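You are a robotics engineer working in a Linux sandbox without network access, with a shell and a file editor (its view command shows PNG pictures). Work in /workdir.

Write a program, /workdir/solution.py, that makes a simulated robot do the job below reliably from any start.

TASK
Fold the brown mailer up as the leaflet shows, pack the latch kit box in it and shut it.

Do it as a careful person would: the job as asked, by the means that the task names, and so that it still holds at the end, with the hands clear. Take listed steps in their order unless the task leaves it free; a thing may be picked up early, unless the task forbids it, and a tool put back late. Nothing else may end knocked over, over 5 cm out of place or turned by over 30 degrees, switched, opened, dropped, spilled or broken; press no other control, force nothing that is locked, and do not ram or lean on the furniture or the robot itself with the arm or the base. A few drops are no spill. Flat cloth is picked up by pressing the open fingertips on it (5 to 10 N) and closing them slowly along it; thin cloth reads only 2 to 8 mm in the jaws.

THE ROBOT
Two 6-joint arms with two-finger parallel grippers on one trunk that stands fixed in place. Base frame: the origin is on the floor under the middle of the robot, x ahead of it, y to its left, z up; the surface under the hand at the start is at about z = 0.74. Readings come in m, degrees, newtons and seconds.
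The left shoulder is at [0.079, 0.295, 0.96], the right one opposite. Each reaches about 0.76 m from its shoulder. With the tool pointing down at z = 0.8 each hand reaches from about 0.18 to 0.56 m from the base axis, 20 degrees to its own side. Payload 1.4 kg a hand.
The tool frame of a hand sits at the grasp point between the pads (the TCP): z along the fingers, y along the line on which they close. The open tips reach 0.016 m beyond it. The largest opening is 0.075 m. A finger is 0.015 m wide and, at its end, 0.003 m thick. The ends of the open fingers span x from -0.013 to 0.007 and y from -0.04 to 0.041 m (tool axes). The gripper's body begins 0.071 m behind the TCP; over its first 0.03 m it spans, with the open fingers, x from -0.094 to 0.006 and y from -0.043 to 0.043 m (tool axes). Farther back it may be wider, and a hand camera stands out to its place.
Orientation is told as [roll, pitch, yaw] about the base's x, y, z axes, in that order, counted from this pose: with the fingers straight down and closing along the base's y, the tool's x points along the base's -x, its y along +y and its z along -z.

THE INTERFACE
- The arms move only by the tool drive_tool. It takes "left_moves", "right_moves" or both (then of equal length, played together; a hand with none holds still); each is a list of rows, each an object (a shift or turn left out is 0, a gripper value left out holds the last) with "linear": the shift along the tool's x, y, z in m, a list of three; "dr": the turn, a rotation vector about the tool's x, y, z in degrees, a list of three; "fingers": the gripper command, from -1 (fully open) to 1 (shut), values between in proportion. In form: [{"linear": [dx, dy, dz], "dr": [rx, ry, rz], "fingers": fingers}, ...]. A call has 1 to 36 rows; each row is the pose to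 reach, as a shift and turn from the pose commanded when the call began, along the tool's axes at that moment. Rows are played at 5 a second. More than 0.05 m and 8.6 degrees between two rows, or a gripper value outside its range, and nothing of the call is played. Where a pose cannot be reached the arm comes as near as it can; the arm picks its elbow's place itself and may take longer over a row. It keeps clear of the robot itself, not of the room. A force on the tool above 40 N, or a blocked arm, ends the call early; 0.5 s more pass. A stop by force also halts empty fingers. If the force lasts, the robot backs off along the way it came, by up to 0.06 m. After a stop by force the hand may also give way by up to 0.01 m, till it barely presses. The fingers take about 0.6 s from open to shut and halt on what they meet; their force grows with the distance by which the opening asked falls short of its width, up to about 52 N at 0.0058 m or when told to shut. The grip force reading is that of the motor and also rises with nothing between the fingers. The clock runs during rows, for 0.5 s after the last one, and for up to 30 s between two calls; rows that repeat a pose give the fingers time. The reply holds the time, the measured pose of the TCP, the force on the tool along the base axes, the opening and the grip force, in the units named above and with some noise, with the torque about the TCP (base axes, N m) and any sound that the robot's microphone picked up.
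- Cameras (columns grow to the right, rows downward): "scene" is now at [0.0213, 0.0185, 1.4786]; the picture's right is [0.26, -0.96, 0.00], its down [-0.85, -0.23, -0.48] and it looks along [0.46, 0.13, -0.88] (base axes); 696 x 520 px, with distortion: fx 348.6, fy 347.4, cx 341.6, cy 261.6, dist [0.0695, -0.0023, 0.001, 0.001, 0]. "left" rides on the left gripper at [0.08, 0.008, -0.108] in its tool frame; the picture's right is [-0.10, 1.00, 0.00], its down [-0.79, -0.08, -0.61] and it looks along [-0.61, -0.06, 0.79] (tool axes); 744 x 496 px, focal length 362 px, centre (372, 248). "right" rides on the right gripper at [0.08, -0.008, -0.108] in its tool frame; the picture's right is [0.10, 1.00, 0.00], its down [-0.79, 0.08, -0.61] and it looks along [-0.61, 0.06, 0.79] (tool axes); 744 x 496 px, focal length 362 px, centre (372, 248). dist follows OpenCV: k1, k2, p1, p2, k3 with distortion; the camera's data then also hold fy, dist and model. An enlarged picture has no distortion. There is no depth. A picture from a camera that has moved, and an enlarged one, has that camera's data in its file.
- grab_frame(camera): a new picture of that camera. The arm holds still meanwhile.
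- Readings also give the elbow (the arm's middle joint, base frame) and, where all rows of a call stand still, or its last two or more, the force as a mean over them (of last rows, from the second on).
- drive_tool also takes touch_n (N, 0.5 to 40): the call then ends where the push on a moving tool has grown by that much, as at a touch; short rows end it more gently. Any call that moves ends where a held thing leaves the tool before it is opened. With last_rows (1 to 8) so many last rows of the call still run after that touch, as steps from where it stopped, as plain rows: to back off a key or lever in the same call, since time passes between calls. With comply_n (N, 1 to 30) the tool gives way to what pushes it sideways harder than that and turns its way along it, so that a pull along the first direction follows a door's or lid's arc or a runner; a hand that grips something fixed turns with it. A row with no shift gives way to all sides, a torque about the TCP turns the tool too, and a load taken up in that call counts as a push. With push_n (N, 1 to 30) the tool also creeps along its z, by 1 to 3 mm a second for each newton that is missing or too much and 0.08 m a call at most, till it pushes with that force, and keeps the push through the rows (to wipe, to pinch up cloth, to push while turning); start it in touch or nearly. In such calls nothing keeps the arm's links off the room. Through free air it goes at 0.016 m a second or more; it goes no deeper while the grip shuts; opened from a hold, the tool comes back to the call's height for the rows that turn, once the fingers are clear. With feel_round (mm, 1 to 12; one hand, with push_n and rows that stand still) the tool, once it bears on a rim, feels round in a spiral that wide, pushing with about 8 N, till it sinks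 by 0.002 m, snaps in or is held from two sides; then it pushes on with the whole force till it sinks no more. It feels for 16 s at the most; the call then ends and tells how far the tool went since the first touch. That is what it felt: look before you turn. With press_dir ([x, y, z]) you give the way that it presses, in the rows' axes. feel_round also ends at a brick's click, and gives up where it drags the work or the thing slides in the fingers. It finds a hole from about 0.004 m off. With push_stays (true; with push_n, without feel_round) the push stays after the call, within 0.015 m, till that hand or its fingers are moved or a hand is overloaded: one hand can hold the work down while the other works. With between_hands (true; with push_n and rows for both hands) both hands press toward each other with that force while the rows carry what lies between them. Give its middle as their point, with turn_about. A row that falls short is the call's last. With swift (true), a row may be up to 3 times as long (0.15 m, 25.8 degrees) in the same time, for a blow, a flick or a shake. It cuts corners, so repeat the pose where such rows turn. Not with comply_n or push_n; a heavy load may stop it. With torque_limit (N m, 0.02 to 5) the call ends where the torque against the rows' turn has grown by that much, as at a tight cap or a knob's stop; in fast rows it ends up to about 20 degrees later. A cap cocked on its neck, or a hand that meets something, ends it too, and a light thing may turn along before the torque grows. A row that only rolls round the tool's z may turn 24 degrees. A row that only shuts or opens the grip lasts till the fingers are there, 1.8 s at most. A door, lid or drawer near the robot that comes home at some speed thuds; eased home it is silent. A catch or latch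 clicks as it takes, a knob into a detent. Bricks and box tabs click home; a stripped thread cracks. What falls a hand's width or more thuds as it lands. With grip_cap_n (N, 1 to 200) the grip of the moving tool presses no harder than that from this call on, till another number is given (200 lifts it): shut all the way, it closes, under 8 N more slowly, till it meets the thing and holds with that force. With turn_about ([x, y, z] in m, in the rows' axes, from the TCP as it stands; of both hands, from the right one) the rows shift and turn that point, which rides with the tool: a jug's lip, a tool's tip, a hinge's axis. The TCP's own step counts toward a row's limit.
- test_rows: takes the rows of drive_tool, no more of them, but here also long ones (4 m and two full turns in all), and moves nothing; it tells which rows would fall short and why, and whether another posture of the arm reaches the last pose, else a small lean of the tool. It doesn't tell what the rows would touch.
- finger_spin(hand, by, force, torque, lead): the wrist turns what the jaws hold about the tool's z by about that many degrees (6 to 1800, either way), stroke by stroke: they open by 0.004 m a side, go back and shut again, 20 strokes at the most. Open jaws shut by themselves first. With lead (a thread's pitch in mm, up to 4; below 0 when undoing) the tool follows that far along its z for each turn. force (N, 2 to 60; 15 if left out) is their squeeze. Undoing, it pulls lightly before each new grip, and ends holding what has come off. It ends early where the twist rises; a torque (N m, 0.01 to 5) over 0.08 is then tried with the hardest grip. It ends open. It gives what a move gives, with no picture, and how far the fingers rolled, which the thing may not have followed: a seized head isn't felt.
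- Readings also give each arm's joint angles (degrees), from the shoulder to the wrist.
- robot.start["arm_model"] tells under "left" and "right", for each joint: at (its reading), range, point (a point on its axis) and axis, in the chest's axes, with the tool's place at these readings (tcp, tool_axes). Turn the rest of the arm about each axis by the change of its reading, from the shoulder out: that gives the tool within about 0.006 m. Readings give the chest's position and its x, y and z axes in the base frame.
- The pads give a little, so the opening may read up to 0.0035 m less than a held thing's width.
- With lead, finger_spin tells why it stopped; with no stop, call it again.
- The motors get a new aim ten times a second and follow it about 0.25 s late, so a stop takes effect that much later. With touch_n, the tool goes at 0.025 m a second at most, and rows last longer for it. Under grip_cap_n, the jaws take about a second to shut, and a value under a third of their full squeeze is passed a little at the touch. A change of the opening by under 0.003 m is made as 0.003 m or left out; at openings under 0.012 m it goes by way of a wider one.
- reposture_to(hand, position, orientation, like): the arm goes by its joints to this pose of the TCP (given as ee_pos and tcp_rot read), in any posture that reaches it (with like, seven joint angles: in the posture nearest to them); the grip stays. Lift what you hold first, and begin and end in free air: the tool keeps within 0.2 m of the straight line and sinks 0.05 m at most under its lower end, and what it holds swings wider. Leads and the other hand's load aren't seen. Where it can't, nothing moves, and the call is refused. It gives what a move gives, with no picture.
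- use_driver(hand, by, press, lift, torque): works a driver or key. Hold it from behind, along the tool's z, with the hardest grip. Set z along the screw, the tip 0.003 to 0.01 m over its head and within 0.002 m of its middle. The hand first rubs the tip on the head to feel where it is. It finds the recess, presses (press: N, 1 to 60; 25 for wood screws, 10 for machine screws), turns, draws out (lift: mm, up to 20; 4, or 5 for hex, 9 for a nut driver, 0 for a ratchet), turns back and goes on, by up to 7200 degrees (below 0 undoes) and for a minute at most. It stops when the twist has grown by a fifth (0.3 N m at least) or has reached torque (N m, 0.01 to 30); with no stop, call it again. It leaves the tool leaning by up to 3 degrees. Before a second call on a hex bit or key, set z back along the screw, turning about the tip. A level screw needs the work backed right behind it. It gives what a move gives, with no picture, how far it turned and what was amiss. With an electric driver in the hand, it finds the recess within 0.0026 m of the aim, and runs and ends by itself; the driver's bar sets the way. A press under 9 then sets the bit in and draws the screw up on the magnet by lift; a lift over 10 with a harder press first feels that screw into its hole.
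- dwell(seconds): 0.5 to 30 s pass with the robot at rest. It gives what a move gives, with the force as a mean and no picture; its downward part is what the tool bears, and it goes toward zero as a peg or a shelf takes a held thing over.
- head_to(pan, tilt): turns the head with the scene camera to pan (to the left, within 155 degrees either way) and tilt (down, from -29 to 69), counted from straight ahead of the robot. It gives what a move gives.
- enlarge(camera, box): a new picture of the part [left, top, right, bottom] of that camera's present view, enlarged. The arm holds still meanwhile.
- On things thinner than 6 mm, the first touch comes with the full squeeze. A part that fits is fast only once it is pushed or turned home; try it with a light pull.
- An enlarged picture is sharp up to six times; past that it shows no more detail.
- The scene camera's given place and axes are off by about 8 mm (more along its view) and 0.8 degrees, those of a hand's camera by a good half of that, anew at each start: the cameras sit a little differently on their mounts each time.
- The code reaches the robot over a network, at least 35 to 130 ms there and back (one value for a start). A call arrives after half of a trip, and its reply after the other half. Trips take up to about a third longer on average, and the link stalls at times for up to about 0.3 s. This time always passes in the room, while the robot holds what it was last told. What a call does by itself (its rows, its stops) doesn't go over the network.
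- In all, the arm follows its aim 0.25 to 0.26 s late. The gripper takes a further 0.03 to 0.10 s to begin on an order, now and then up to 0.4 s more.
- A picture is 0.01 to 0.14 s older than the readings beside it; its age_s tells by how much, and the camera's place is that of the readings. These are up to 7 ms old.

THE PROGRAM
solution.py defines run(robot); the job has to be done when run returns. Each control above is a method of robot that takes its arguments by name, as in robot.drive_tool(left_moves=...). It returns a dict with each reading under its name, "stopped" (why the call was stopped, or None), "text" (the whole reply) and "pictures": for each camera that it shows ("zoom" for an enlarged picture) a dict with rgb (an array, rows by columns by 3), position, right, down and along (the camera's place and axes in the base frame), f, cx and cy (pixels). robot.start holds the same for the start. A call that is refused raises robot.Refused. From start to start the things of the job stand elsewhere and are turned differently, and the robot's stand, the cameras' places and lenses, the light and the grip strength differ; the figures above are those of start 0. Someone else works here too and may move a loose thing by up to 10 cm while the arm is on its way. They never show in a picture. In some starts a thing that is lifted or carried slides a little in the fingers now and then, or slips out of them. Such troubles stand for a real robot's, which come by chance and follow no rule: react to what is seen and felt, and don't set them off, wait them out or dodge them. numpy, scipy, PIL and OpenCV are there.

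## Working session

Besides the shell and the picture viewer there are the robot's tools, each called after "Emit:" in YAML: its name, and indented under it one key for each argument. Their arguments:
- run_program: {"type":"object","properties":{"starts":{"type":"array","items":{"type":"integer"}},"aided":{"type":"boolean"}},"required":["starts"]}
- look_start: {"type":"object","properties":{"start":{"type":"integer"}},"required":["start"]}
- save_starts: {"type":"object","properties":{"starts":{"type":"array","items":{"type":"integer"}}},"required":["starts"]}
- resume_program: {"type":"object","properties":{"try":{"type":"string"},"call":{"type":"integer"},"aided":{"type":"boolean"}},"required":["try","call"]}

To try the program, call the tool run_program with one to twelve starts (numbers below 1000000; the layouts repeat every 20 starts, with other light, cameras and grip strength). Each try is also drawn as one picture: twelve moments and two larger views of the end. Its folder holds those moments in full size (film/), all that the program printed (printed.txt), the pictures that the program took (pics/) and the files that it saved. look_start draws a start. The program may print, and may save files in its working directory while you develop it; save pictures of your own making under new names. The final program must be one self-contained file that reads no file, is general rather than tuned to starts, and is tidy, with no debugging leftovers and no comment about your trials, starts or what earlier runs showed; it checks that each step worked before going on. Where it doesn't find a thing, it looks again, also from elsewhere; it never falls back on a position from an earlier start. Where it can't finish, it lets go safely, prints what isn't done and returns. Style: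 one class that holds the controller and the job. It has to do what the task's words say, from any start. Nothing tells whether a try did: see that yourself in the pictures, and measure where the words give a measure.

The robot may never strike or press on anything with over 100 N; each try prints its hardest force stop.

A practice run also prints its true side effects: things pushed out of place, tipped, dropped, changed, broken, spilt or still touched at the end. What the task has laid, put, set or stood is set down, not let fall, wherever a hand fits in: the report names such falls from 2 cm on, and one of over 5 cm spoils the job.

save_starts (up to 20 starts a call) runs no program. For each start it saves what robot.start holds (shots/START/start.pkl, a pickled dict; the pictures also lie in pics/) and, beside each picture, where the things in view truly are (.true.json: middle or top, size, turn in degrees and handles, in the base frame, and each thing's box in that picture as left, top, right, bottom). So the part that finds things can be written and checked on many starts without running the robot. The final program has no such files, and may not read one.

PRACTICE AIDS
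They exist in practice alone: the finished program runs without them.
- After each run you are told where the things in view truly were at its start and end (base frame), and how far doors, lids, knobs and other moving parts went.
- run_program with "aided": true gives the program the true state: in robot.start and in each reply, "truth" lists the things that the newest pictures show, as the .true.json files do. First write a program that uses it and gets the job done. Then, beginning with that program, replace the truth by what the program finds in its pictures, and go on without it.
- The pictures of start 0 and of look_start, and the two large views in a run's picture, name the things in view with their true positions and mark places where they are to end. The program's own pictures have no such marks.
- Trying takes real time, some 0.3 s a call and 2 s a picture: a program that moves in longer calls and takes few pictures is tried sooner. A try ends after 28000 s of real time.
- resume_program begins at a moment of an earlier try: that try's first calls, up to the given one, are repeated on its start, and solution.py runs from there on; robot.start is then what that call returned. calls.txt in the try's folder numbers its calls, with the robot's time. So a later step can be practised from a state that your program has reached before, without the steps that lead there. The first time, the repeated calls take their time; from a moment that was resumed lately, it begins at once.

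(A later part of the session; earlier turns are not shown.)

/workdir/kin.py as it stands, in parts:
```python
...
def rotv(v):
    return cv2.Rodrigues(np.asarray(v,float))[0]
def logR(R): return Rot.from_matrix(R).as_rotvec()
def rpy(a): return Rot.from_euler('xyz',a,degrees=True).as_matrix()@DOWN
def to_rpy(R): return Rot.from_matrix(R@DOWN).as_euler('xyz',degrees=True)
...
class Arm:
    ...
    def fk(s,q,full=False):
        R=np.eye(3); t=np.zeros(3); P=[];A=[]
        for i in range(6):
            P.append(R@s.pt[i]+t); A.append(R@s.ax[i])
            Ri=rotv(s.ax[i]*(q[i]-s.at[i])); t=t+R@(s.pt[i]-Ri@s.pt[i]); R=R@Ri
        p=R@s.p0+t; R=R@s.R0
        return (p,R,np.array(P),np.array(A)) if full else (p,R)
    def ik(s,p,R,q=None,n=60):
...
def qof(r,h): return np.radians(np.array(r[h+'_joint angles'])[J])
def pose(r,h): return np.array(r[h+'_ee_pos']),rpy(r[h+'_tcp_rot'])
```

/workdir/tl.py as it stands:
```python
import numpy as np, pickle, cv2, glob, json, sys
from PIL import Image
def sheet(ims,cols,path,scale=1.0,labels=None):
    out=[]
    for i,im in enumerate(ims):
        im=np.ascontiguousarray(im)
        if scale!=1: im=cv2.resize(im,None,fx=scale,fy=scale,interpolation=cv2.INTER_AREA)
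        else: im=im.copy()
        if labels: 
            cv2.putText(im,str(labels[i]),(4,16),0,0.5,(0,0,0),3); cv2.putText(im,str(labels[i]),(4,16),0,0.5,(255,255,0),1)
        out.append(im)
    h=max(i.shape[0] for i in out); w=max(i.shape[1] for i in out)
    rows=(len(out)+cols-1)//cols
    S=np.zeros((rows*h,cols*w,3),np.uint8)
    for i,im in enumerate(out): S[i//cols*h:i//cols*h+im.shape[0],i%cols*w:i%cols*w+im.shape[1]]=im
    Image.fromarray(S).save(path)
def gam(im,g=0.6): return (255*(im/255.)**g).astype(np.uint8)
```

Emit:
run_program:
  starts: [11,12]
  aided: true

```text
start 11: the program ran to its end; ended at 124 s after 151 calls; force stops 0; side effects: none; picture: runs/004_start11/film.png
truly, at the start (base frame, m): brown mailer middle [0.313, 0.13, 0.741], turned -78.0 degrees; latch kit box middle [0.434, -0.168, 0.754], turned 79.0 degrees; brown mailer inside top [0.317, 0.131, 0.743], turned -78.0 degrees; brown mailer right front ear middle [0.25, -0.002, 0.741], turned to -0.0 degrees (shut 90.0, open 0.0); brown mailer right wall top middle [0.346, -0.027, 0.741], turned to 0.0 degrees (shut 90.0, open 0.0); brown mailer left back ear middle [0.376, 0.262, 0.741], turned to 0.0 degrees (shut 90.0, open 0.0); brown mailer left outer wall middle [0.287, 0.252, 0.741], turned to -0.0 degrees (shut 90.0, open 0.0); brown mailer right inner wall middle [0.353, -0.06, 0.741], turned to 0.0 degrees (shut 90.0, open 0.0); brown mailer right outer wall middle [0.339, 0.008, 0.741], turned to -0.0 degrees (shut 90.0, open 0.0); brown mailer back wall middle [0.402, 0.149, 0.741], turned to -0.0 degrees (shut 90.0, open 0.0); brown mailer left wall top middle [0.28, 0.286, 0.741], turned to 0.0 degrees (shut 90.0, open 0.0);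 brown mailer left inner wall middle [0.273, 0.32, 0.741], turned to 0.0 degrees (shut 90.0, open 0.0); brown mailer left front ear middle [0.202, 0.225, 0.741], turned to -0.0 degrees (shut 90.0, open 0.0); brown mailer left lid wing middle [0.467, 0.27, 0.741], turned to 0.0 degrees (shut 90.0, open 0.0); brown mailer front wall middle [0.225, 0.111, 0.741], turned to 0.0 degrees (shut 90.0, open 0.0); brown mailer lid middle [0.488, 0.167, 0.741], turned to -0.0 degrees (shut 90.0, open 0.0)
truly, at the end (base frame, m): brown mailer middle [0.313, 0.13, 0.741], turned -78.0 degrees; latch kit box middle [0.434, -0.168, 0.754], turned 79.0 degrees; brown mailer inside top [0.317, 0.131, 0.743], turned -78.0 degrees; brown mailer left inner wall middle [0.273, 0.32, 0.741], turned to 0.0 degrees (shut 90.0, open 0.0); brown mailer left wall top middle [0.28, 0.286, 0.741], turned to 0.0 degrees (shut 90.0, open 0.0); brown mailer left outer wall middle [0.287, 0.252, 0.741], turned to -0.0 degrees (shut 90.0, open 0.0); brown mailer left front ear middle [0.202, 0.225, 0.741], turned to -0.0 degrees (shut 90.0, open 0.0); brown mailer left back ear middle [0.376, 0.262, 0.741], turned to 0.0 degrees (shut 90.0, open 0.0); brown mailer right inner wall middle [0.353, -0.06, 0.741], turned to 0.0 degrees (shut 90.0, open 0.0); ice chest middle [0.467, -0.78, 0.828], turned -90.0 degrees
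truly, parts that move: brown mailer right front ear turns from 90 (shut) to 0 (open) degrees: -0 at the start, -0 to -0 on the way, -0 at the end; brown mailer right wall top turns from 90 (shut) to 0 (open) degrees: 0 at the start, 0 to 0 on the way, 0 at the end; brown mailer left back ear turns from 90 (shut) to 0 (open) degrees: 0 at the start, 0 to 0 on the way, 0 at the end; brown mailer left outer wall turns from 90 (shut) to 0 (open) degrees: -0 at the start, -0 to -0 on the way, -0 at the end; brown mailer right inner wall turns from 90 (shut) to 0 (open) degrees: 0 at the start, 0 to 0 on the way, 0 at the end; brown mailer right outer wall turns from 90 (shut) to 0 (open) degrees: -0 at the start, -0 to -0 on the way, -0 at the end; brown mailer back wall turns from 90 (shut) to 0 (open) degrees: -0 at the start, -0 to -0 on the way, -0 at the end; brown mailer left wall top turns from 90 (shut) to 0 (open) degrees: 0 at the start, 0 to 0 on the way, 0 at the end
refused it found no way there; nothing moved
refused it found no way there; nothing moved

start 12: the program ran to its end; ended at 134 s after 149 calls; force stops 0; side effects: none; picture: runs/004_start12/film.png
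truly, at the start (base frame, m): brown mailer middle [0.387, 0.031, 0.741], turned -98.0 degrees; latch kit box middle [0.384, -0.291, 0.754], turned -95.0 degrees; brown mailer inside top [0.391, 0.03, 0.743], turned -98.0 degrees; brown mailer left front ear middle [0.316, 0.159, 0.741], turned to -0.0 degrees (shut 90.0, open 0.0); brown mailer front wall middle [0.298, 0.044, 0.741], turned to 0.0 degrees (shut 90.0, open 0.0); brown mailer left outer wall middle [0.405, 0.154, 0.741], turned to -0.0 degrees (shut 90.0, open 0.0); brown mailer left wall top middle [0.411, 0.189, 0.741], turned to 0.0 degrees (shut 90.0, open 0.0); brown mailer left inner wall middle [0.416, 0.223, 0.741], turned to 0.0 degrees (shut 90.0, open 0.0); brown mailer left back ear middle [0.492, 0.132, 0.741], turned to 0.0 degrees (shut 90.0, open 0.0); brown mailer back wall middle [0.477, 0.017, 0.741], turned to -0.0 degrees (shut 90.0, open 0.0); brown mailer right front ear middle [0.282, -0.071, 0.741], turned to -0.0 degrees (shut 90.0, open 0.0); brown mailer right outer wall middle [0.369, -0.093, 0.741], turned to -0.0 degrees (shut 90.0, open 0.0); brown mailer right wall top middle [0.363, -0.127, 0.741], turned to 0.0 degrees (shut 90.0, open 0.0); brown mailer right back ear middle [0.458, -0.097, 0.741], turned to 0.0 degrees (shut 90.0, open 0.0); brown mailer left lid wing middle [0.581, 0.108, 0.741], turned to 0.0 degrees (shut 90.0, open 0.0); brown mailer lid middle [0.564, 0.004, 0.741], turned to -0.0 degrees (shut 90.0, open 0.0)
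truly, at the end (base frame, m): brown mailer middle [0.387, 0.031, 0.741], turned -98.0 degrees; latch kit box middle [0.384, -0.291, 0.754], turned -95.0 degrees; brown mailer inside top [0.391, 0.03, 0.743], turned -98.0 degrees; brown mailer right inner wall middle [0.358, -0.161, 0.741], turned to 0.0 degrees (shut 90.0, open 0.0); brown mailer right wall top middle [0.363, -0.127, 0.741], turned to 0.0 degrees (shut 90.0, open 0.0); brown mailer right outer wall middle [0.369, -0.093, 0.741], turned to -0.0 degrees (shut 90.0, open 0.0); brown mailer right front ear middle [0.282, -0.071, 0.741], turned to -0.0 degrees (shut 90.0, open 0.0); brown mailer right back ear middle [0.458, -0.097, 0.741], turned to 0.0 degrees (shut 90.0, open 0.0)
truly, parts that move: brown mailer left front ear turns from 90 (shut) to 0 (open) degrees: -0 at the start, -0 to -0 on the way, -0 at the end; brown mailer front wall turns from 90 (shut) to 0 (open) degrees: 0 at the start, 0 to 0 on the way, 0 at the end; brown mailer left outer wall turns from 90 (shut) to 0 (open) degrees: -0 at the start, -0 to -0 on the way, -0 at the end; brown mailer left wall top turns from 90 (shut) to 0 (open) degrees: 0 at the start, 0 to 0 on the way, 0 at the end; brown mailer left inner wall turns from 90 (shut) to 0 (open) degrees: 0 at the start, 0 to 0 on the way, 0 at the end; brown mailer left back ear turns from 90 (shut) to 0 (open) degrees: 0 at the start, 0 to 0 on the way, 0 at the end; brown mailer back wall turns from 90 (shut) to 0 (open) degrees: -0 at the start, -0 to -0 on the way, -0 at the end; brown mailer right front ear turns from 90 (shut) to 0 (open) degrees: -0 at the start, -0 to -0 on the way, -0 at the end
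```

```bash
cd /workdir; cat > vis.py <<'EOF'
HALF=np.array([(0,-110.5),(5.5,-112.2),(9.5,-116.3),(11,-121.8),(90,-121.8),(90,-120.3),(119,-118.3),(144,-104.5),(144,-66),(140,-62),(156.3,-60.6),(156.3,-56.5),(223.5,-53.5),
 (223.5,53.5),(156.3,56.5),(156.3,60.6),(140,62),(144,66),(144,104.5),(119,118.3),(90,120.3),(82,124),(91,125.5),(100,131),(109,139),(118,149),(127,160),(135.5,173),(135.5,212),(82.2,230.5),(82.2,236.5),(77.3,236.5),(77.3,270),(75.5,279),(70.5,286.7),(63,291.7),(54,293.5),(0,293.5)])/1000
OUT=np.vstack([HALF,(HALF*[-1,1])[-2:0:-1]])
def project(c,X,dp=None,dR=None):
    R=np.array([c['right'],c['down'],c['along']]); p=c['position']
    if dR is not None: R=R@dR.T; p=p+dp
    d=(X-p)@R.T; x=d[...,0]/d[...,2]; y=d[...,1]/d[...,2]
    if 'dist' in c:
        k1,k2,p1,p2,k3=c['dist']; r=x*x+y*y; g=1+r*(k1+r*(k2+r*k3))
        x,y=x*g+2*p1*x*y+p2*(r+2*x*x),y*g+p1*(r+2*y*y)+2*p2*x*y
    return np.stack([c['cx']+c['f']*x,c['cy']+c.get('fy',c['f'])*y],-1)
def true_frame(T):
    L={'brown mailer':(0,0),'front wall':(0,-90.2),'back wall':(0,90.8),'lid':(0,179.3)}
    for s,n in((-1,'left'),(1,'right')):
        for k,v in {'front ear':(116.1,-89.1),'back ear':(116.1,89.2),'outer wall':(125,0),'wall top':(159.8,0),'inner wall':(194.2,0)}.items(): L[n+' '+k]=(s*v[0],v[1])
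    A=[];B=[]
    for t in T:
        n=t['name'].replace('brown mailer ','')
        if n in L: A.append(complex(*L[n])/1000);B.append(complex(*t['centre'][:2]))
    A=np.array(A);B=np.array(B); r=np.sum(np.conj(A-A.mean())*(B-B.mean())); r/=abs(r); o=B.mean()-r*A.mean()
    return np.array([o.real,o.imag,np.angle(r)])
def place(F,uv,z=0.743):
    c,s=np.cos(F[2]),np.sin(F[2]); uv=np.asarray(uv)
    return np.stack([F[0]+c*uv[...,0]-s*uv[...,1],F[1]+s*uv[...,0]+c*uv[...,1],z+0*uv[...,0]],-1)
EOF
cat > a1.py <<'EOF'
from tl import *
from kin import *
exec(open('vis.py').read())
L=pickle.load(open('runs/004_start11/log.pkl','rb'))
F=true_frame(L[0][1]['truth'])
ims=[]
for e in L:
    if e[0] in('left','right'):
        c=e[3]['pictures'][e[0]]; im=gam(c['rgb'],.7).copy()
        cv2.polylines(im,[project(c,place(F,OUT)).astype(np.int32)],True,(0,255,0),1); ims.append(im)
        a=Arm(L[0][1],e[0]); p,R=a.fk(qof(e[2],e[0])); p1,R1=pose(e[2],e[0])
        if len(ims)%4==0: print(e[0],'fk-read',np.round((p-p1)*1000,1),np.round(np.degrees(logR(R@R1.T)),1),'read-cmd',np.round((p1-e[1][0])*1000,1),np.round(np.degrees(logR(R1@e[1][1].T)),1), np.round(R1.T@(c['position']-p1),4))
sheet(ims[::4][:12],4,'v/a.png',.6)
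EOF
python3 a1.py
```

```text
left fk-read [-0.2  0.2 -0.2] [ 0.  0. -0.] read-cmd [-0.6 -0.3  1.2] [-0.8 -0.4 -0.3] [ 0.0813  0.0076 -0.1078]
left fk-read [ 0.2 -0.4  0.2] [-0.  -0.1  0. ] read-cmd [-0.4  0.3 -3.4] [ 0.6  0.5 -0.5] [ 0.08    0.009  -0.1081]
left fk-read [-0.2 -0.1 -0.4] [-0.   0.1 -0. ] read-cmd [ 0.7 -0.2 -3.2] [-0.1  0.5  0.3] [ 0.0802  0.0068 -0.1082]
left fk-read [-0.3  0.1  0.2] [-0.1 -0.   0. ] read-cmd [1.  3.  1.6] [-0.3 -0.5 -0.2] [ 0.0805  0.0065 -0.1078]
left fk-read [-0.   0.1 -0.2] [0.  0.1 0.1] read-cmd [-3.   1.1 -6.1] [ 0.7  0.6 -0.6] [ 0.0797  0.009  -0.1077]
right fk-read [0.1 0.1 0.5] [0.  0.1 0.1] read-cmd [-1.9  2.2  3.4] [ 0.7 -0.2  0.6] [ 0.079  -0.0084 -0.1083]
right fk-read [-0.3 -0.3 -0.5] [ 0.  0. -0.] read-cmd [ 3.5 -0.8 -5.4] [-0.7 -0.3 -0.4] [ 0.0794 -0.008  -0.108 ]
right fk-read [ 0.1  0.5 -0.2] [0.  0.  0.1] read-cmd [-0.9 -0.4  2.3] [-0.4 -0.8 -0.2] [ 0.0791 -0.0082 -0.1081]
right fk-read [-0.1  0.6  0.5] [ 0.1 -0.1  0. ] read-cmd [-0.7 -1.1  2.9] [0.4 0.1 0.2] [ 0.0793 -0.008  -0.108 ]
right fk-read [ 0.3 -0.2 -0.4] [-0.   0.1 -0.1] read-cmd [ 0.5 -1.5  1.9] [-0.2 -1.   0.2] [ 0.0793 -0.0086 -0.108 ]
right fk-read [ 0.3 -0.1 -0.4] [ 0.   0.  -0.1] read-cmd [ 3.1 -0.2 -3.2] [-0.8  0.2 -0.6] [ 0.0792 -0.0077 -0.108 ]
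```

View /workdir/v/a.png

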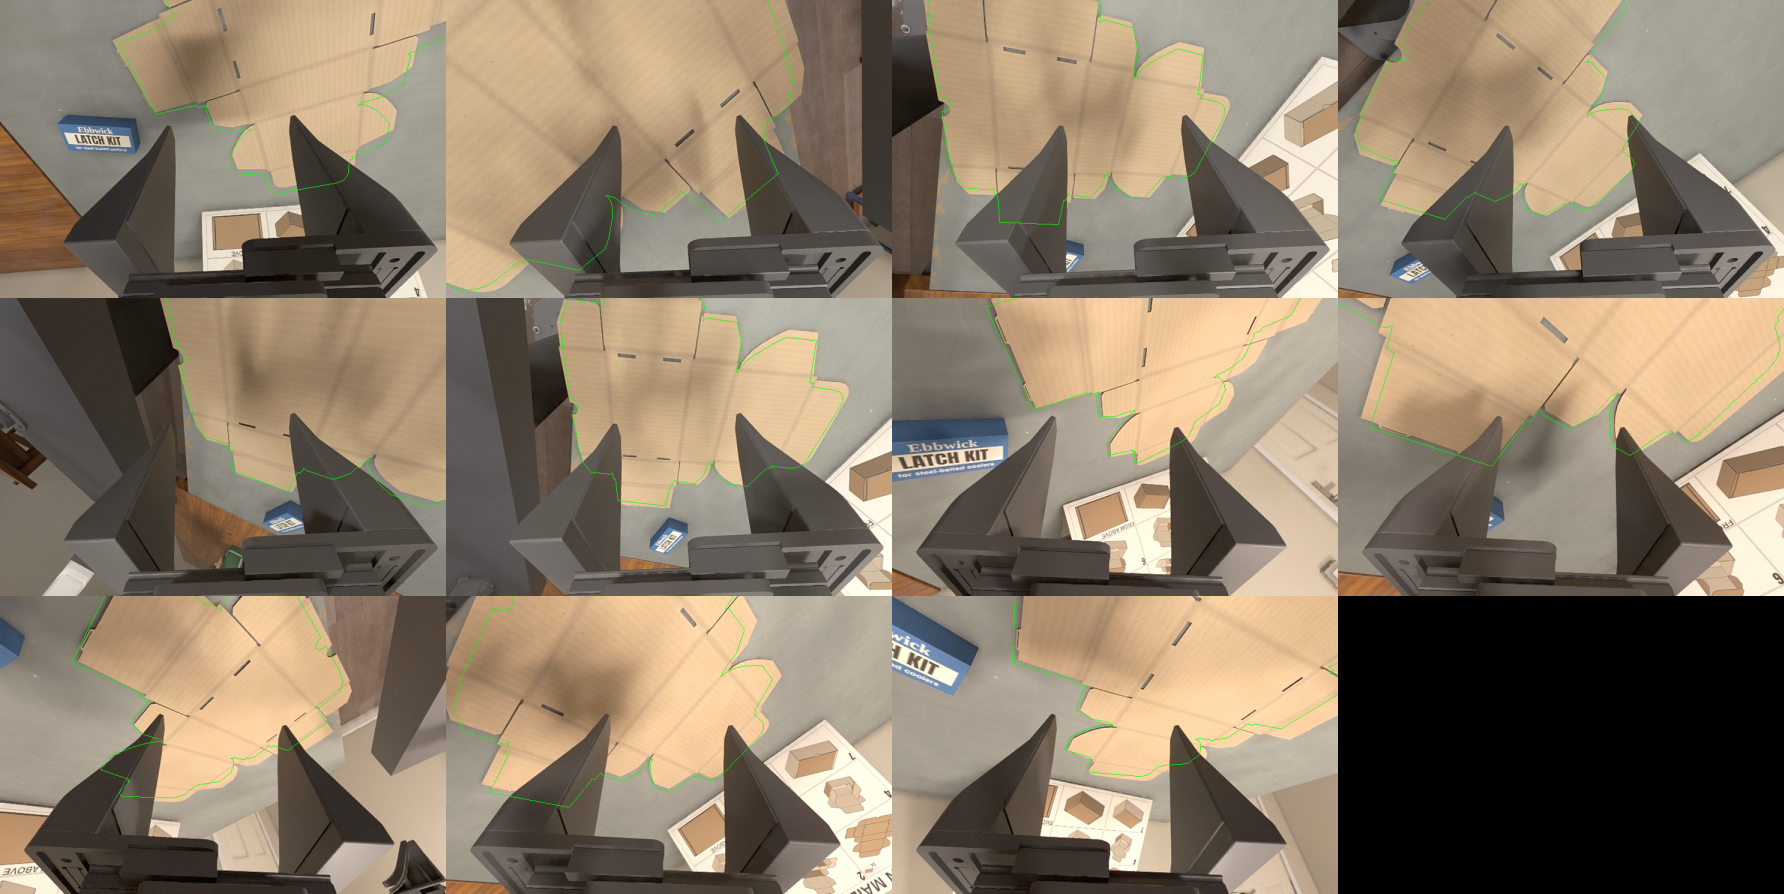

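```bash
cd /workdir; cat >> vis.py <<'EOF'
def outline_samples(step=0.004):
    P=[];N=[]
    slots=[np.array([(s*84.3,t*18.6),(s*84.3,t*43.2),(s*88.7,t*43.2),(s*88.7,t*18.6)])[::s*t]/1000 for s in(1,-1) for t in (1,-1)]
    for poly in [OUT]+slots:
        for a,b in zip(poly,np.roll(poly,-1,0)):
            L=np.linalg.norm(b-a); n=max(1,int(L/step))
            if L<0.006: continue
            t=(b-a)/L
            for k in range(n):
                p=a+(b-a)*(k+.5)/n; u,v=abs(p[0])*1000,abs(p[1])*1000
                if u>222 and 17<v<45: continue
                if 135<u<150 and 58<v<64: continue
                if 80<u<100 and 118<p[1]*1000<132: continue
                P.append(p);N.append((t[1],-t[0]))
    return np.array(P),np.array(N)
EP,EN=outline_samples()
def cardness(rgb):
    f=cv2.GaussianBlur(rgb.astype('f4'),(0,0),0.7)
    return f[...,0]-0.5*(f[...,1]+f[...,2])
def find_edges(img,p,n,reach):
    s=np.arange(-reach-3,reach+3.01,0.5)
    xy=(p[:,None]+n[:,None]*s[None,:,None]).astype('f4')
    v=cv2.remap(img,xy[...,0],xy[...,1],cv2.INTER_LINEAR,borderMode=cv2.BORDER_REPLICATE)
    g=v[:,:-4]-v[:,4:]; s=s[2:-2]
    w=g*(1-0.4*(s/(reach+3))**2); w[:,:2]=w[:,-2:]=-1e9
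    k=w.argmax(1); i=np.arange(len(p)); a,b,c=g[i,k-1],g[i,k],g[i,k+1]
    off=s[k]+0.5*np.clip(0.5*(a-c)/np.minimum(a-2*b+c,-1e-6),-1,1)
    return off,b
def finger_mask(hand):
    m=np.zeros((496,744),np.uint8)
    poly=np.array([(280,190),(305,205),(305,380),(440,380),(440,330),(462,180),(500,175),(560,260),(744,370),(744,496),(80,496),(85,385),(220,260)])
    if hand=='right': poly=poly*[-1,1]+[744,0]
    cv2.fillPoly(m,[poly.astype(np.int32)],1); return m
def fit_cam(c,F,mask=None,reaches=(30,20,12,6,3,3),prior=(0.02,0.1)):
    img=cardness(c['rgb']); X=place(F,EP); X2=place(F,EP+EN*0.001); H,W=img.shape
    x=np.zeros(6); T=place(F,EP+EN[:,::-1]*[1,-1]*0.001)
    for reach in reaches:
        dR=rotv(x[3:]); p=project(c,X,x[:3],dR); t=project(c,T,x[:3],dR)-p; n=t[:,::-1]*[1,-1]; n/=np.linalg.norm(n,axis=1)[:,None]
        n*=np.sign(np.sum(n*(project(c,X2,x[:3],dR)-p),1))[:,None]
        ok=(p[:,0]>4)&(p[:,1]>4)&(p[:,0]<W-5)&(p[:,1]<H-5)&((X-c['position'])@c['along']>0.03)
        if mask is not None: ok[ok]=mask[p[ok,1].astype(int),p[ok,0].astype(int)]==0
        off,g=find_edges(img,p[ok],n[ok],reach); good=g>0.3*np.percentile(g,75)
        q=(p[ok]+n[ok]*off[:,None])[good]; nn=n[ok][good]; XX=X[ok][good]
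        f=lambda x:np.r_[np.sum((project(c,XX,x[:3],rotv(x[3:]))-q)*nn,1),x[:3]/prior[0],x[3:]/prior[1]]
        s=least_squares(f,x,loss='cauchy',f_scale=max(0.5,reach/5),x_scale=[.001]*3+[.003]*3); x=s.x
    r=s.fun[:-6]; Hs=s.jac.T@s.jac
    return x,np.median(np.abs(r)),np.mean(np.abs(r)<1),len(r),Hs,(XX,q,nn)
EOF
cat > a2.py <<'EOF'
from tl import *
from kin import *
exec(open('vis.py').read())
D=[]
for run in sys.argv[1:]:
  L=pickle.load(open(f'runs/{run}/log.pkl','rb'))
  F=true_frame(L[0][1]['truth']); ims=[]
  for e in L:
    if e[0] in('left','right'):
        h=e[0]; c=e[3]['pictures'][h]; x,med,inl,n,Hs,obs=fit_cam(c,F,finger_mask(h))
        im=gam(c['rgb'],.7).copy(); im[finger_mask(h)>0]//=2
        cv2.polylines(im,[project(c,place(F,OUT),x[:3],rotv(x[3:])).astype(np.int32)],True,(0,255,0),1); ims.append(im)
        p1,R1=pose(e[2],h); dp=x[:3]+rotv(x[3:])@(p1-c['position'])+c['position']-p1
        if run.endswith('11'): print(h[0],np.round(np.degrees(qof(e[2],h))).astype(int),'tcp',np.round(dp*1000,1),'rot',np.round(np.degrees(x[3:]),1),'%.2f %.2f'%(med,inl),n)
        D.append(dict(run=run,h=h,start={k:v for k,v in L[0][1].items() if k!='pictures'},q=qof(e[2],h),pose=(p1,R1),cmd=e[1],cam={k:v for k,v in c.items() if k!='rgb'},x=x,H=Hs,inl=inl,obs=obs))
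pickle.dump(D,open('cal.pkl','wb'))
print(list(e[3]))
EOF
python3 a2.py 004_start11 004_start12
```

```text
l [40 33 70 77 90 41] tcp [ 6.9 -2.8 -6.6] rot [ 1.2 -1.5 -2.4] 0.20 0.92 211
l [ 42  24  98  49 105 -80] tcp [-1.3 -0.5 -5.7] rot [ 1.7 -0.1 -1.7] 0.31 0.95 151
l [  1  -9 126  41  73 -31] tcp [ 3.8 -8.8 -2.7] rot [ 1.8 -0.5 -1.7] 0.22 0.94 250
l [ 22  32  88  77  90 -26] tcp [ 4.2 -6.8 -4.8] rot [ 0.4 -0.4 -2.3] 0.26 0.93 204
l [ 10  36 100  65  79  82] tcp [ 5.6  1.8 -7.4] rot [ 0.6 -0.8 -2.6] 0.29 1.00 106
l [-12  26 107  66  70  92] tcp [ 1.9  0.5 -7.7] rot [ 1.2 -0.9 -2.6] 0.31 0.95 139
l [ 45  45  79  67 123 -10] tcp [ 6.  -4.9 -5.2] rot [ 1.2  0.3 -2.4] 0.25 0.91 110
l [ 34  11 117  38 105  82] tcp [ 8.4  2.6 -4.1] rot [ 2.2 -0.6 -2. ] 0.20 0.97 164
l [ 25  16  98  65 101 -33] tcp [ 3.2 -7.5 -4.1] rot [ 1.3  0.1 -2.4] 0.26 0.94 224
l [ 37  48  66  80  92 -83] tcp [-1.3 -0.8 -2.8] rot [ 0.4 -0.3 -1.9] 0.18 0.91 186
l [10 42 75 74 87  6] tcp [ 6.9 -6.3 -6.3] rot [ 1.  -0.6 -2.5] 0.27 0.92 126
l [ 40  13 129  14 104 -65] tcp [ 0.3 -2.7 -6.2] rot [ 2.1 -0.4 -1.4] 0.29 0.95 118
l [ 30  10 105  68 104   2] tcp [ 5.6 -6.  -5.3] rot [ 1.2 -0.4 -2.5] 0.22 0.92 214
l [ 35   2 121  49  94 -73] tcp [-1.4 -2.2 -5.2] rot [ 1.3 -0.3 -1.7] 0.27 0.96 199
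l [ 43   2 148   5 114 -58] tcp [ 3.2 -2.6 -5.4] rot [ 2.  -0.2 -1.5] 0.08 0.99 107
l [ 46  34  72  81  94 -46] tcp [ 1.  -3.8 -4.8] rot [ 0.8 -0.7 -2.1] 0.20 0.95 155
l [ 21  26 102  66  64 -54] tcp [ 1.7 -5.4 -2.4] rot [ 0.3 -1.1 -2.3] 0.18 0.98 117
l [  9  23 111  46  78  82] tcp [ 6.4  0.8 -7.1] rot [ 1.7 -0.3 -2.2] 0.24 0.89 148
l [ 54  20 119  38 108 -57] tcp [ 0.8 -0.5 -5.8] rot [ 1.5 -0.5 -1.7] 0.22 0.93 119
l [  6  21 111  59  75  65] tcp [ 6.7 -0.6 -7.8] rot [ 1.4 -0.9 -2.4] 0.28 0.90 186
l [ 22  11 101  71  90 -44] tcp [ 2.3 -6.9 -4.2] rot [ 1.  -0.3 -2.1] 0.23 0.97 254
l [19 21 92 77 95 29] tcp [ 7.7 -4.4 -6.2] rot [ 0.9 -0.7 -2.6] 0.20 0.94 213
r [ 48  42  75  63  70 -50] tcp [ 0.5  2.6 -7.4] rot [-1.7 -1.5  1.9] 0.19 0.92 154
r [46 57 43 73 82 -2] tcp [ 3.2  2.6 -8.6] rot [-2.  -1.2  1.8] 0.22 0.94 221
r [ 28  14 119  22  69  32] tcp [ 5.   2.2 -9.1] rot [-2.2 -1.3  1. ] 0.19 0.95 221
r [ 53  40  79  63  67 -67] tcp [ 2.4  1.6 -7.1] rot [-1.9 -1.5  1.9] 0.15 0.96 131
r [ 68  39  82  42  91 -40] tcp [ 3.  -0.  -8.7] rot [-2.4 -1.6  1.9] 0.20 0.98 114
r [ 31  34  85  55  51 -42] tcp [ 1.5  3.7 -7.3] rot [-1.8 -1.3  1.2] 0.18 0.94 264
r [ 37  33 101  30  86  83] tcp [ 5.3 -4.4 -9.9] rot [-2.4 -1.1  1.1] 0.22 0.96 123
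r [ 48  39  60  74  70 -64] tcp [ 2.3  2.3 -7.1] rot [-2.2 -1.3  1.5] 0.20 0.98 192
r [ 39  24  89  59  74 110] tcp [  1.5  -2.1 -12. ] rot [-2.3 -1.2  1.6] 0.23 0.95 177
r [ 33  39  66  80  69 -34] tcp [ 1.4  4.8 -6.3] rot [-1.6 -1.3  1.8] 0.19 1.00 240
r [ 35  26 100  44  64 -12] tcp [ 3.9  2.1 -8.2] rot [-1.9 -1.3  1.2] 0.15 0.99 216
r [ 36   8 136   2  83  99] tcp [  4.9  -1.8 -10.9] rot [-2.9 -1.6  0.5] 0.20 0.92 172
r [ 48  26  83  63  77 -60] tcp [ 1.9  1.8 -6.3] rot [-2.2 -1.3  1.3] 0.24 0.95 228
r [52 33 77 60 80 -1] tcp [ 4.7  1.2 -9.2] rot [-2.  -1.7  1.4] 0.20 0.95 250
r [56 33 84 42 90 98] tcp [  7.   -4.4 -12.6] rot [-2.4 -1.8  1. ] 0.32 0.87 199
r [43 46 74 44 70 29] tcp [  4.6   0.6 -10.9] rot [-2.1 -1.6  1.2] 0.19 0.98 164
r [ 43  42  75  48  69 -66] tcp [-0.9  3.3 -8.4] rot [-2.2 -1.2  1.4] 0.22 0.98 201
r [ 32  44  57  73  56 -33] tcp [ 1.3  4.9 -7.1] rot [-1.8 -1.2  1.5] 0.25 0.98 253
r [ 43  20 107  32  87  15] tcp [ 6.5  0.  -7.7] rot [-2.3 -1.2  1.1] 0.19 0.96 229
r [50 42 76 40 85 75] tcp [  7.9  -4.3 -13.2] rot [-2.2 -1.9  1. ] 0.17 0.94 144
r [ 62  40  76  41 107 105] tcp [  5.4  -4.2 -12.2] rot [-2.8 -1.7  1.3] 0.24 0.88 171
r [ 29  19 108  40  65  53] tcp [  3.9   0.4 -11.1] rot [-2.2 -1.4  0.9] 0.21 0.94 213
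['stopped', 'text', 'taken', 'truth', 'pictures']
```

```bash
cd /workdir; cat > a3.py <<'EOF'
from tl import *
from kin import *
exec(open('vis.py').read())
np.set_printoptions(linewidth=200,suppress=True)
D=pickle.load(open('cal.pkl','rb'))
def grav(arm,q):
    p,R,P,A=arm.fk(q,True)
    ms=[(1,1.47,(P[1]+P[2])/2),(2,0.98,(P[2]+P[3])/2),(3,0.47,P[3]*.5+P[5]*.5),(4,0.4,P[5]),(5,0.7,p+R@[-.04,0,-.09])]
    return np.array([sum(A[i]@np.cross(c-P[i],[0,0,-9.81*m]) for k,m,c in ms if k>=i) for i in range(6)])
for run in sorted({d['run'] for d in D}):
  for h in('left','right'):
    E=[d for d in D if d['run']==run and d['h']==h and d['inl']>.8]
    arm=Arm(E[0]['start'],h)
    for d in E:
        d['g']=grav(arm,d['q']); c=d['cam']; d['Rc']=np.array([c['right'],c['down'],c['along']]).T
        qc,_=arm.ik(*d['cmd'],d['q']); d['e']=qc-d['q']
    def pred(x,d,mode):
        dq=x[:6].copy()
        if 'g' in mode: dq=dq+x[12:18]*d['g']
        if 'b' in mode: dq=dq+x[18:24]*np.tanh(d['g']/0.05)
        if 'e' in mode: dq=dq+x[24:30]*np.tanh(d['e']/0.003)
        if 's' in mode: dq=dq+x[30:36]*(d['q']-arm.at)
        p0,R0=arm.fk(d['q']); p,R=arm.fk(d['q']+dq); c=d['cam']
        if 'B' in mode: Rb=rotv(x[39:42]); p=Rb@(p-arm.pt[0])+arm.pt[0]+x[36:39]; R=Rb@R
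        pc=p+R@(R0.T@(c['position']-p0)+x[6:9]); dR=R@rotv(x[9:12])@R0.T
        return pc-c['position'],dR
    for mode in ('','g','gb','ge','gs','gB','gbesB'):
        def f(x):
            o=[]
            for d in E:
                dp,dR=pred(x,d,mode); r=np.r_[dp,logR(dR)]-d['x']
                S=np.linalg.inv(d['H'])+np.diag([.0003**2]*3+[.001**2]*3); o.append(np.linalg.cholesky(np.linalg.inv(S)).T@r)
            return np.r_[np.concatenate(o),x/.05]
        s=least_squares(f,np.zeros(42),loss='soft_l1',f_scale=2); x=s.x
        er=[]
        for d in E:
            dp,dR=pred(x,d,mode); l=d['pose'][0]-d['cam']['position']; er.append(np.r_[(dp+dR@l-d['x'][:3]-rotv(d['x'][3:])@l)*1000,np.degrees(logR(dR)-d['x'][3:])])
        print(run,h,mode,'cost %.0f'%s.cost,'rms',np.round(np.sqrt(np.mean(np.square(er),0)),2))
        if mode in('g','gbesB'): print('    off',np.round(np.degrees(x[:6]),2),'mount',np.round(x[6:9]*1000,1),np.round(np.degrees(x[9:12]),2),'g',np.round(np.degrees(x[12:18]),2))
        if mode=='gbesB': print('    b',np.round(np.degrees(x[18:24]),2),'e',np.round(np.degrees(x[24:30]),2),'s',np.round(x[30:36],3),'B',np.round(x[36:39]*1000,1),np.round(np.degrees(x[39:]),2))
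EOF
time python3 a3.py
```

```text
004_start11 left  cost 392 rms [1.57 2.18 1.13 0.21 0.24 0.22]
004_start11 left g cost 275 rms [1.02 2.09 0.86 0.21 0.24 0.22]
    off [ 0.41  1.25 -1.33  0.66  1.31  0.52] mount [-2.9  0.3  6.2] [ 0.13 -0.46  2.33] g [ 0.   -0.05  0.02  0.64 -0.7   1.05]
004_start11 left gb cost 255 rms [0.94 2.03 0.8  0.22 0.24 0.22]
004_start11 left ge cost 196 rms [0.9  1.61 0.78 0.25 0.23 0.12]
004_start11 left gs cost 188 rms [0.94 1.21 0.58 0.17 0.24 0.23]
004_start11 left gB cost 113 rms [0.75 0.87 0.51 0.17 0.2  0.23]
004_start11 left gbesB cost 52 rms [0.61 0.66 0.39 0.13 0.19 0.11]
    off [ 0.12 -0.35  0.41  0.4   1.04 -0.96] mount [-4.3 -2.8  4.8] [ 0.05 -0.43  0.95] g [ 0.    0.1  -0.09  0.5  -0.57 -0.01]
    b [-0.   -0.35  0.41  0.12  0.05  0.03] e [-0.21 -0.06 -0.02 -0.02 -0.05 -0.07] s [-0.001 -0.009 -0.003  0.    -0.009  0.001] B [ 5.  -3.5 -2.1] [ 0.14 -0.58 -0.12]
004_start11 right  cost 297 rms [1.22 1.61 1.32 0.28 0.23 0.21]
004_start11 right g cost 238 rms [1.31 1.33 1.   0.24 0.21 0.23]
    off [ 0.42  0.58 -2.92  0.56  2.25 -1.11] mount [-3.5  0.1  6. ] [-0.1  -0.07 -0.36] g [ 0.    0.02  0.44  0.45 -0.15  1.77]
004_start11 right gb cost 234 rms [1.3  1.34 0.98 0.24 0.19 0.23]
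004_start11 right ge cost 171 rms [1.18 1.05 0.92 0.23 0.18 0.15]
004_start11 right gs cost 207 rms [1.07 1.2  0.83 0.22 0.17 0.26]
004_start11 right gB cost 132 rms [1.09 0.81 0.49 0.15 0.15 0.17]
004_start11 right gbesB cost 31 rms [0.56 0.49 0.57 0.13 0.11 0.09]
    off [ 0.22  0.19  0.08  0.31  1.39 -0.41] mount [-3.3 -1.3  5.8] [-0.19 -0.23 -0.9 ] g [ 0.    0.01  0.1   0.22 -0.22  0.  ]
    b [-0.    0.19  0.08  0.11  0.11  0.04] e [-0.18 -0.06 -0.02 -0.01 -0.1  -0.06] s [-0.001  0.002 -0.003 -0.002 -0.006  0.   ] B [ 4.8  3.3 -1.9] [-0.02 -1.2   0.22]
004_start12 left  cost 332 rms [1.15 1.86 1.35 0.36 0.3  0.18]
004_start12 left g cost 227 rms [0.78 1.51 1.26 0.35 0.23 0.18]
    off [ 0.35  0.75 -1.2   0.42  2.09  0.82] mount [3.7 4.9 1.8] [ 0.73 -0.3   1.15] g [ 0.   -0.01  0.09  0.7  -0.47  1.85]
004_start12 left gb cost 209 rms [0.87 1.44 1.25 0.33 0.2  0.18]
004_start12 left ge cost 175 rms [0.67 1.25 1.23 0.35 0.21 0.13]
004_start12 left gs cost 204 rms [0.8  1.14 1.09 0.35 0.21 0.24]
004_start12 left gB cost 108 rms [0.69 0.79 1.06 0.29 0.16 0.16]
004_start12 left gbesB cost 25 rms [0.35 0.5  1.   0.27 0.1  0.09]
    off [ 0.16 -0.46  0.68  0.11  1.67 -0.1 ] mount [3.2 2.7 1.4] [ 0.64 -0.27  0.17] g [-0.    0.11 -0.11  0.36 -0.38 -0.02]
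    b [-0.   -0.46  0.68  0.12  0.09 -0.13] e [-0.19 -0.05  0.   -0.03 -0.06 -0.07] s [-0.001 -0.01  -0.006 -0.004 -0.009 -0.   ] B [ 4.6 -3.4 -2.8] [-0.02 -0.96 -0.16]
004_start12 right  cost 554 rms [2.31 3.19 1.81 0.21 0.25 0.25]
004_start12 right g cost 464 rms [1.8  2.9  1.33 0.34 0.23 0.23]
    off [-0.66  3.24 -3.39  3.98  1.34 -0.31] mount [0.6 0.1 4.5] [-0.33 -0.49 -0.09] g [-0.   -0.09  0.01  0.61 -0.45 -4.06]
004_start12 right gb cost 460 rms [1.82 2.88 1.31 0.34 0.24 0.22]
004_start12 right ge cost 376 rms [1.63 2.66 1.39 0.32 0.2  0.18]
004_start12 right gs cost 356 rms [1.32 2.18 1.01 0.25 0.24 0.29]
004_start12 right gB cost 148 rms [0.81 1.34 0.77 0.13 0.15 0.17]
004_start12 right gbesB cost 55 rms [0.59 0.71 0.62 0.1  0.12 0.12]
    off [ 0.15  0.38 -0.37  2.9   1.2  -0.11] mount [0.2 2.  3.2] [-0.36 -0.66  0.57] g [ 0.   -0.01  0.14  0.5   2.1  -0.03]
    b [-0.    0.38 -0.37  0.11  0.02  0.18] e [-0.19 -0.09 -0.04 -0.08 -0.1  -0.1 ] s [-0.002  0.004  0.001  0.004  0.019  0.001] B [12.9  1.  -1.2] [ 0.05 -0.61  0.15]
real	1m24.809s
user	2m1.776s
sys	0m0.061s
```

```bash
cd /workdir; cat > a4.py <<'EOF'
from tl import *
from kin import *
exec(open('vis.py').read())
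ims=[]
for run in ('004_start11','004_start12'):
  L=pickle.load(open(f'runs/{run}/log.pkl','rb'))
  for e in L:
    if e[0].endswith('_f') and e[1] in (1,-1):
        h=e[0][:-2]; c=e[3]['pictures'][h]; p,R=pose(e[2],h); w=e[2][h+'_opening']; print(h,w)
        im=cv2.resize(gam(c['rgb'],.5)[160:330,220:520],None,fx=3,fy=3,interpolation=cv2.INTER_CUBIC)
        for s in (-1,1):
            for z in (0,.016):
                uv=(project(c,p+R@[0,s*w/2,z])-[220,160]+.5)*3; cv2.circle(im,uv.astype(int),3,(0,255,0),1)
        ims.append(im)
sheet(ims[:4],2,'v/a.png',.8)
EOF
python3 a4.py
```

```text
left 0.0
left 0.075
right 0.0
right 0.075
left 0.0
left 0.075
right 0.0
right 0.075
```

View /workdir/v/a.png

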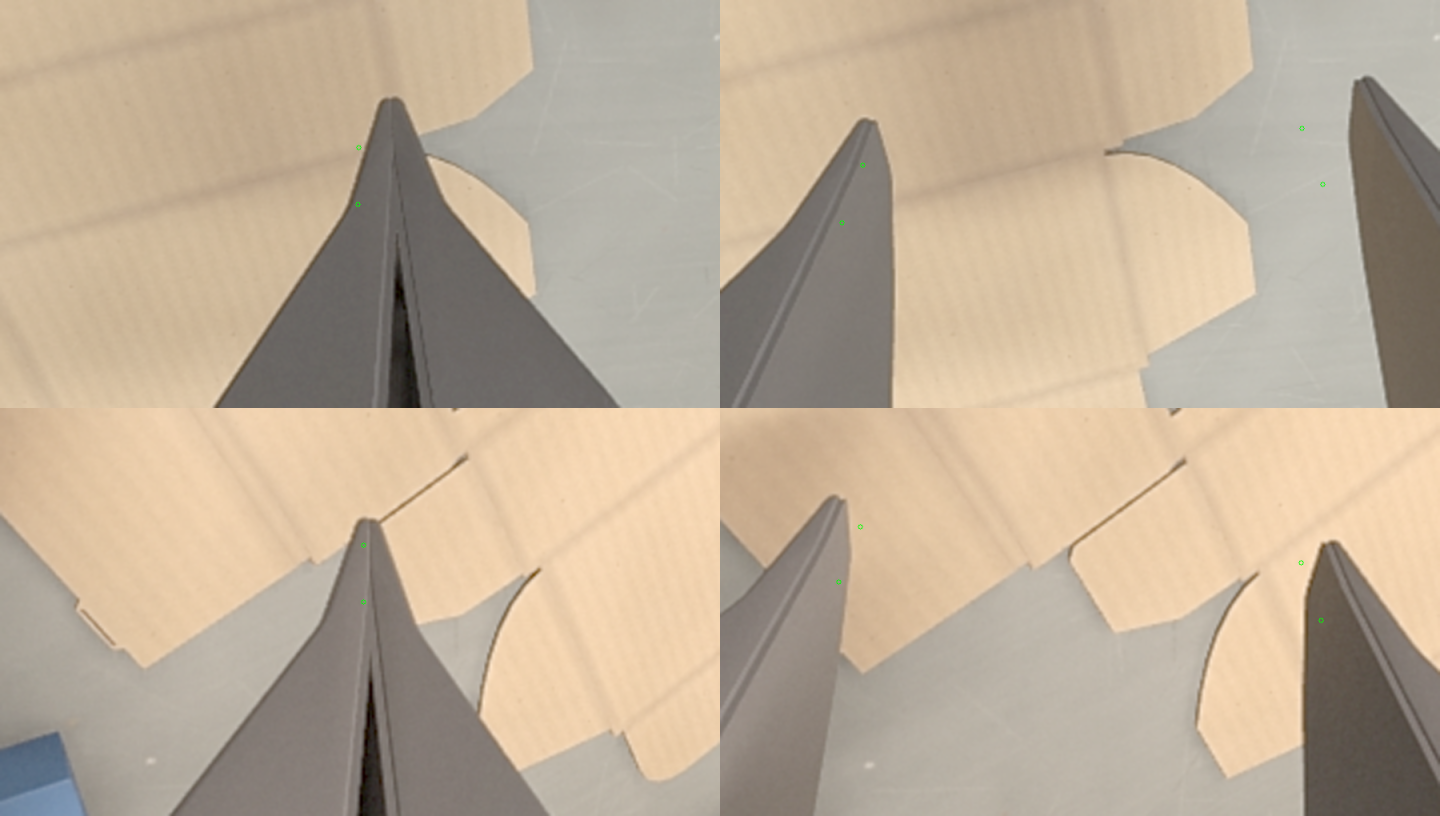

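```bash
cd /workdir; cat > e_trk.py <<'EOF'
def run(robot):
    np.set_printoptions(suppress=True,linewidth=200,precision=1)
    h='left'; arm=Arm(robot.start,h)
    S={'p':np.array([.36,.40,.86]),'R':rpy([0,-10,0])}
    def rep(tag,r):
        p,R=pose(r,h); q,_=arm.ik(p,R,qof(r,h)); qc,_=arm.ik(S['p'],S['R'],q)
        print('%-8s'%tag,r['clock'],'dp',(p-S['p'])*1000,'dq',np.array2string(np.degrees(q-qc),precision=2),'z %.4f'%p[2],'F',np.array(r[h+'_ft_force']),r['stopped'] or '')
    def go(tag,d,n,f=None,**k):
        rows=[{'linear':list(S['R'].T@np.array(d)*(i+1)/n)} for i in range(n)]
        if f is not None: rows[0]['fingers']=f
        r=robot.drive_tool(left_moves=rows,**k); S['p']=S['p']+d; rep(tag,r); return r
    rep('repo',robot.reposture_to(hand=h,position=list(S['p']),orientation=list(to_rpy(S['R']))))
    rep('dwell',robot.dwell(seconds=1)); rep('dwell',robot.dwell(seconds=3))
    go('hold',[0,0,0],2); go('shut',[0,0,0],4,1)
    for d in ([.04,0,0],[-.04,0,0],[0,.04,0],[0,-.04,0],[0,0,.04],[0,0,-.04]):
        go(str(np.sign(d)),d,4); 
    rep('dwell',robot.dwell(seconds=3))
    for i in range(6): go('up2',[0,0,.002],1)
    for i in range(4): go('y2',[0,.002,0],1)
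    go('dn',[0,0,-.07],5)
    r=go('touch',[0,0,-.06],6,touch_n=4); print(r['text'][:200]); print([k for k in r if 'left' in k or 'touch' in k])
    S['p'],S['R']=pose(r,h)
    go('hold',[0,0,0],3)
    for i in range(6): go('dn4',[0,0,-.004],2)
    rep('dwell',robot.dwell(seconds=2))
    go('up',[0,0,.07],4)
    go('dn',[0,0,-.04],4)
    r=go('push',[0,0,0],10,push_n=6,push_stays=True); print(r['text'][:200])
    go('up',[0,0,.05],4)
    r=robot.drive_tool(left_moves=[{'linear':[0,0,0]}]*3); print(r['text'][-300:])
EOF
cat kin.py e_trk.py > solution.py
python3 -c "
from tl import *
from kin import *
D=pickle.load(open('cal.pkl','rb'))
for run in ('004_start11','004_start12'):
  for h in ('left','right'):
    E=[]
    for d in D:
        if d['run']==run and d['h']==h:
            a=Arm(d['start'],h); E.append(np.degrees(a.ik(*d['pose'],d['q'])[0]-a.ik(*d['cmd'],d['q'])[0]))
    print(run,h,np.round(np.percentile(E,10,axis=0),2),np.round(np.percentile(E,90,axis=0),2))
"
```

```text
004_start11 left [-0.29 -0.83 -0.5  -0.56 -0.51 -0.51] [0.26 0.87 0.67 0.41 0.63 0.55]
004_start11 right [-0.24 -0.86 -0.59 -0.56 -0.49 -0.5 ] [0.28 0.91 0.81 0.51 0.72 0.55]
004_start12 left [-0.19 -0.84 -0.73 -0.46 -0.57 -0.48] [0.21 1.04 0.65 0.64 0.49 0.42]
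004_start12 right [-0.28 -0.88 -0.69 -0.6  -0.52 -0.47] [0.33 1.02 0.84 0.6  0.46 0.37]
```

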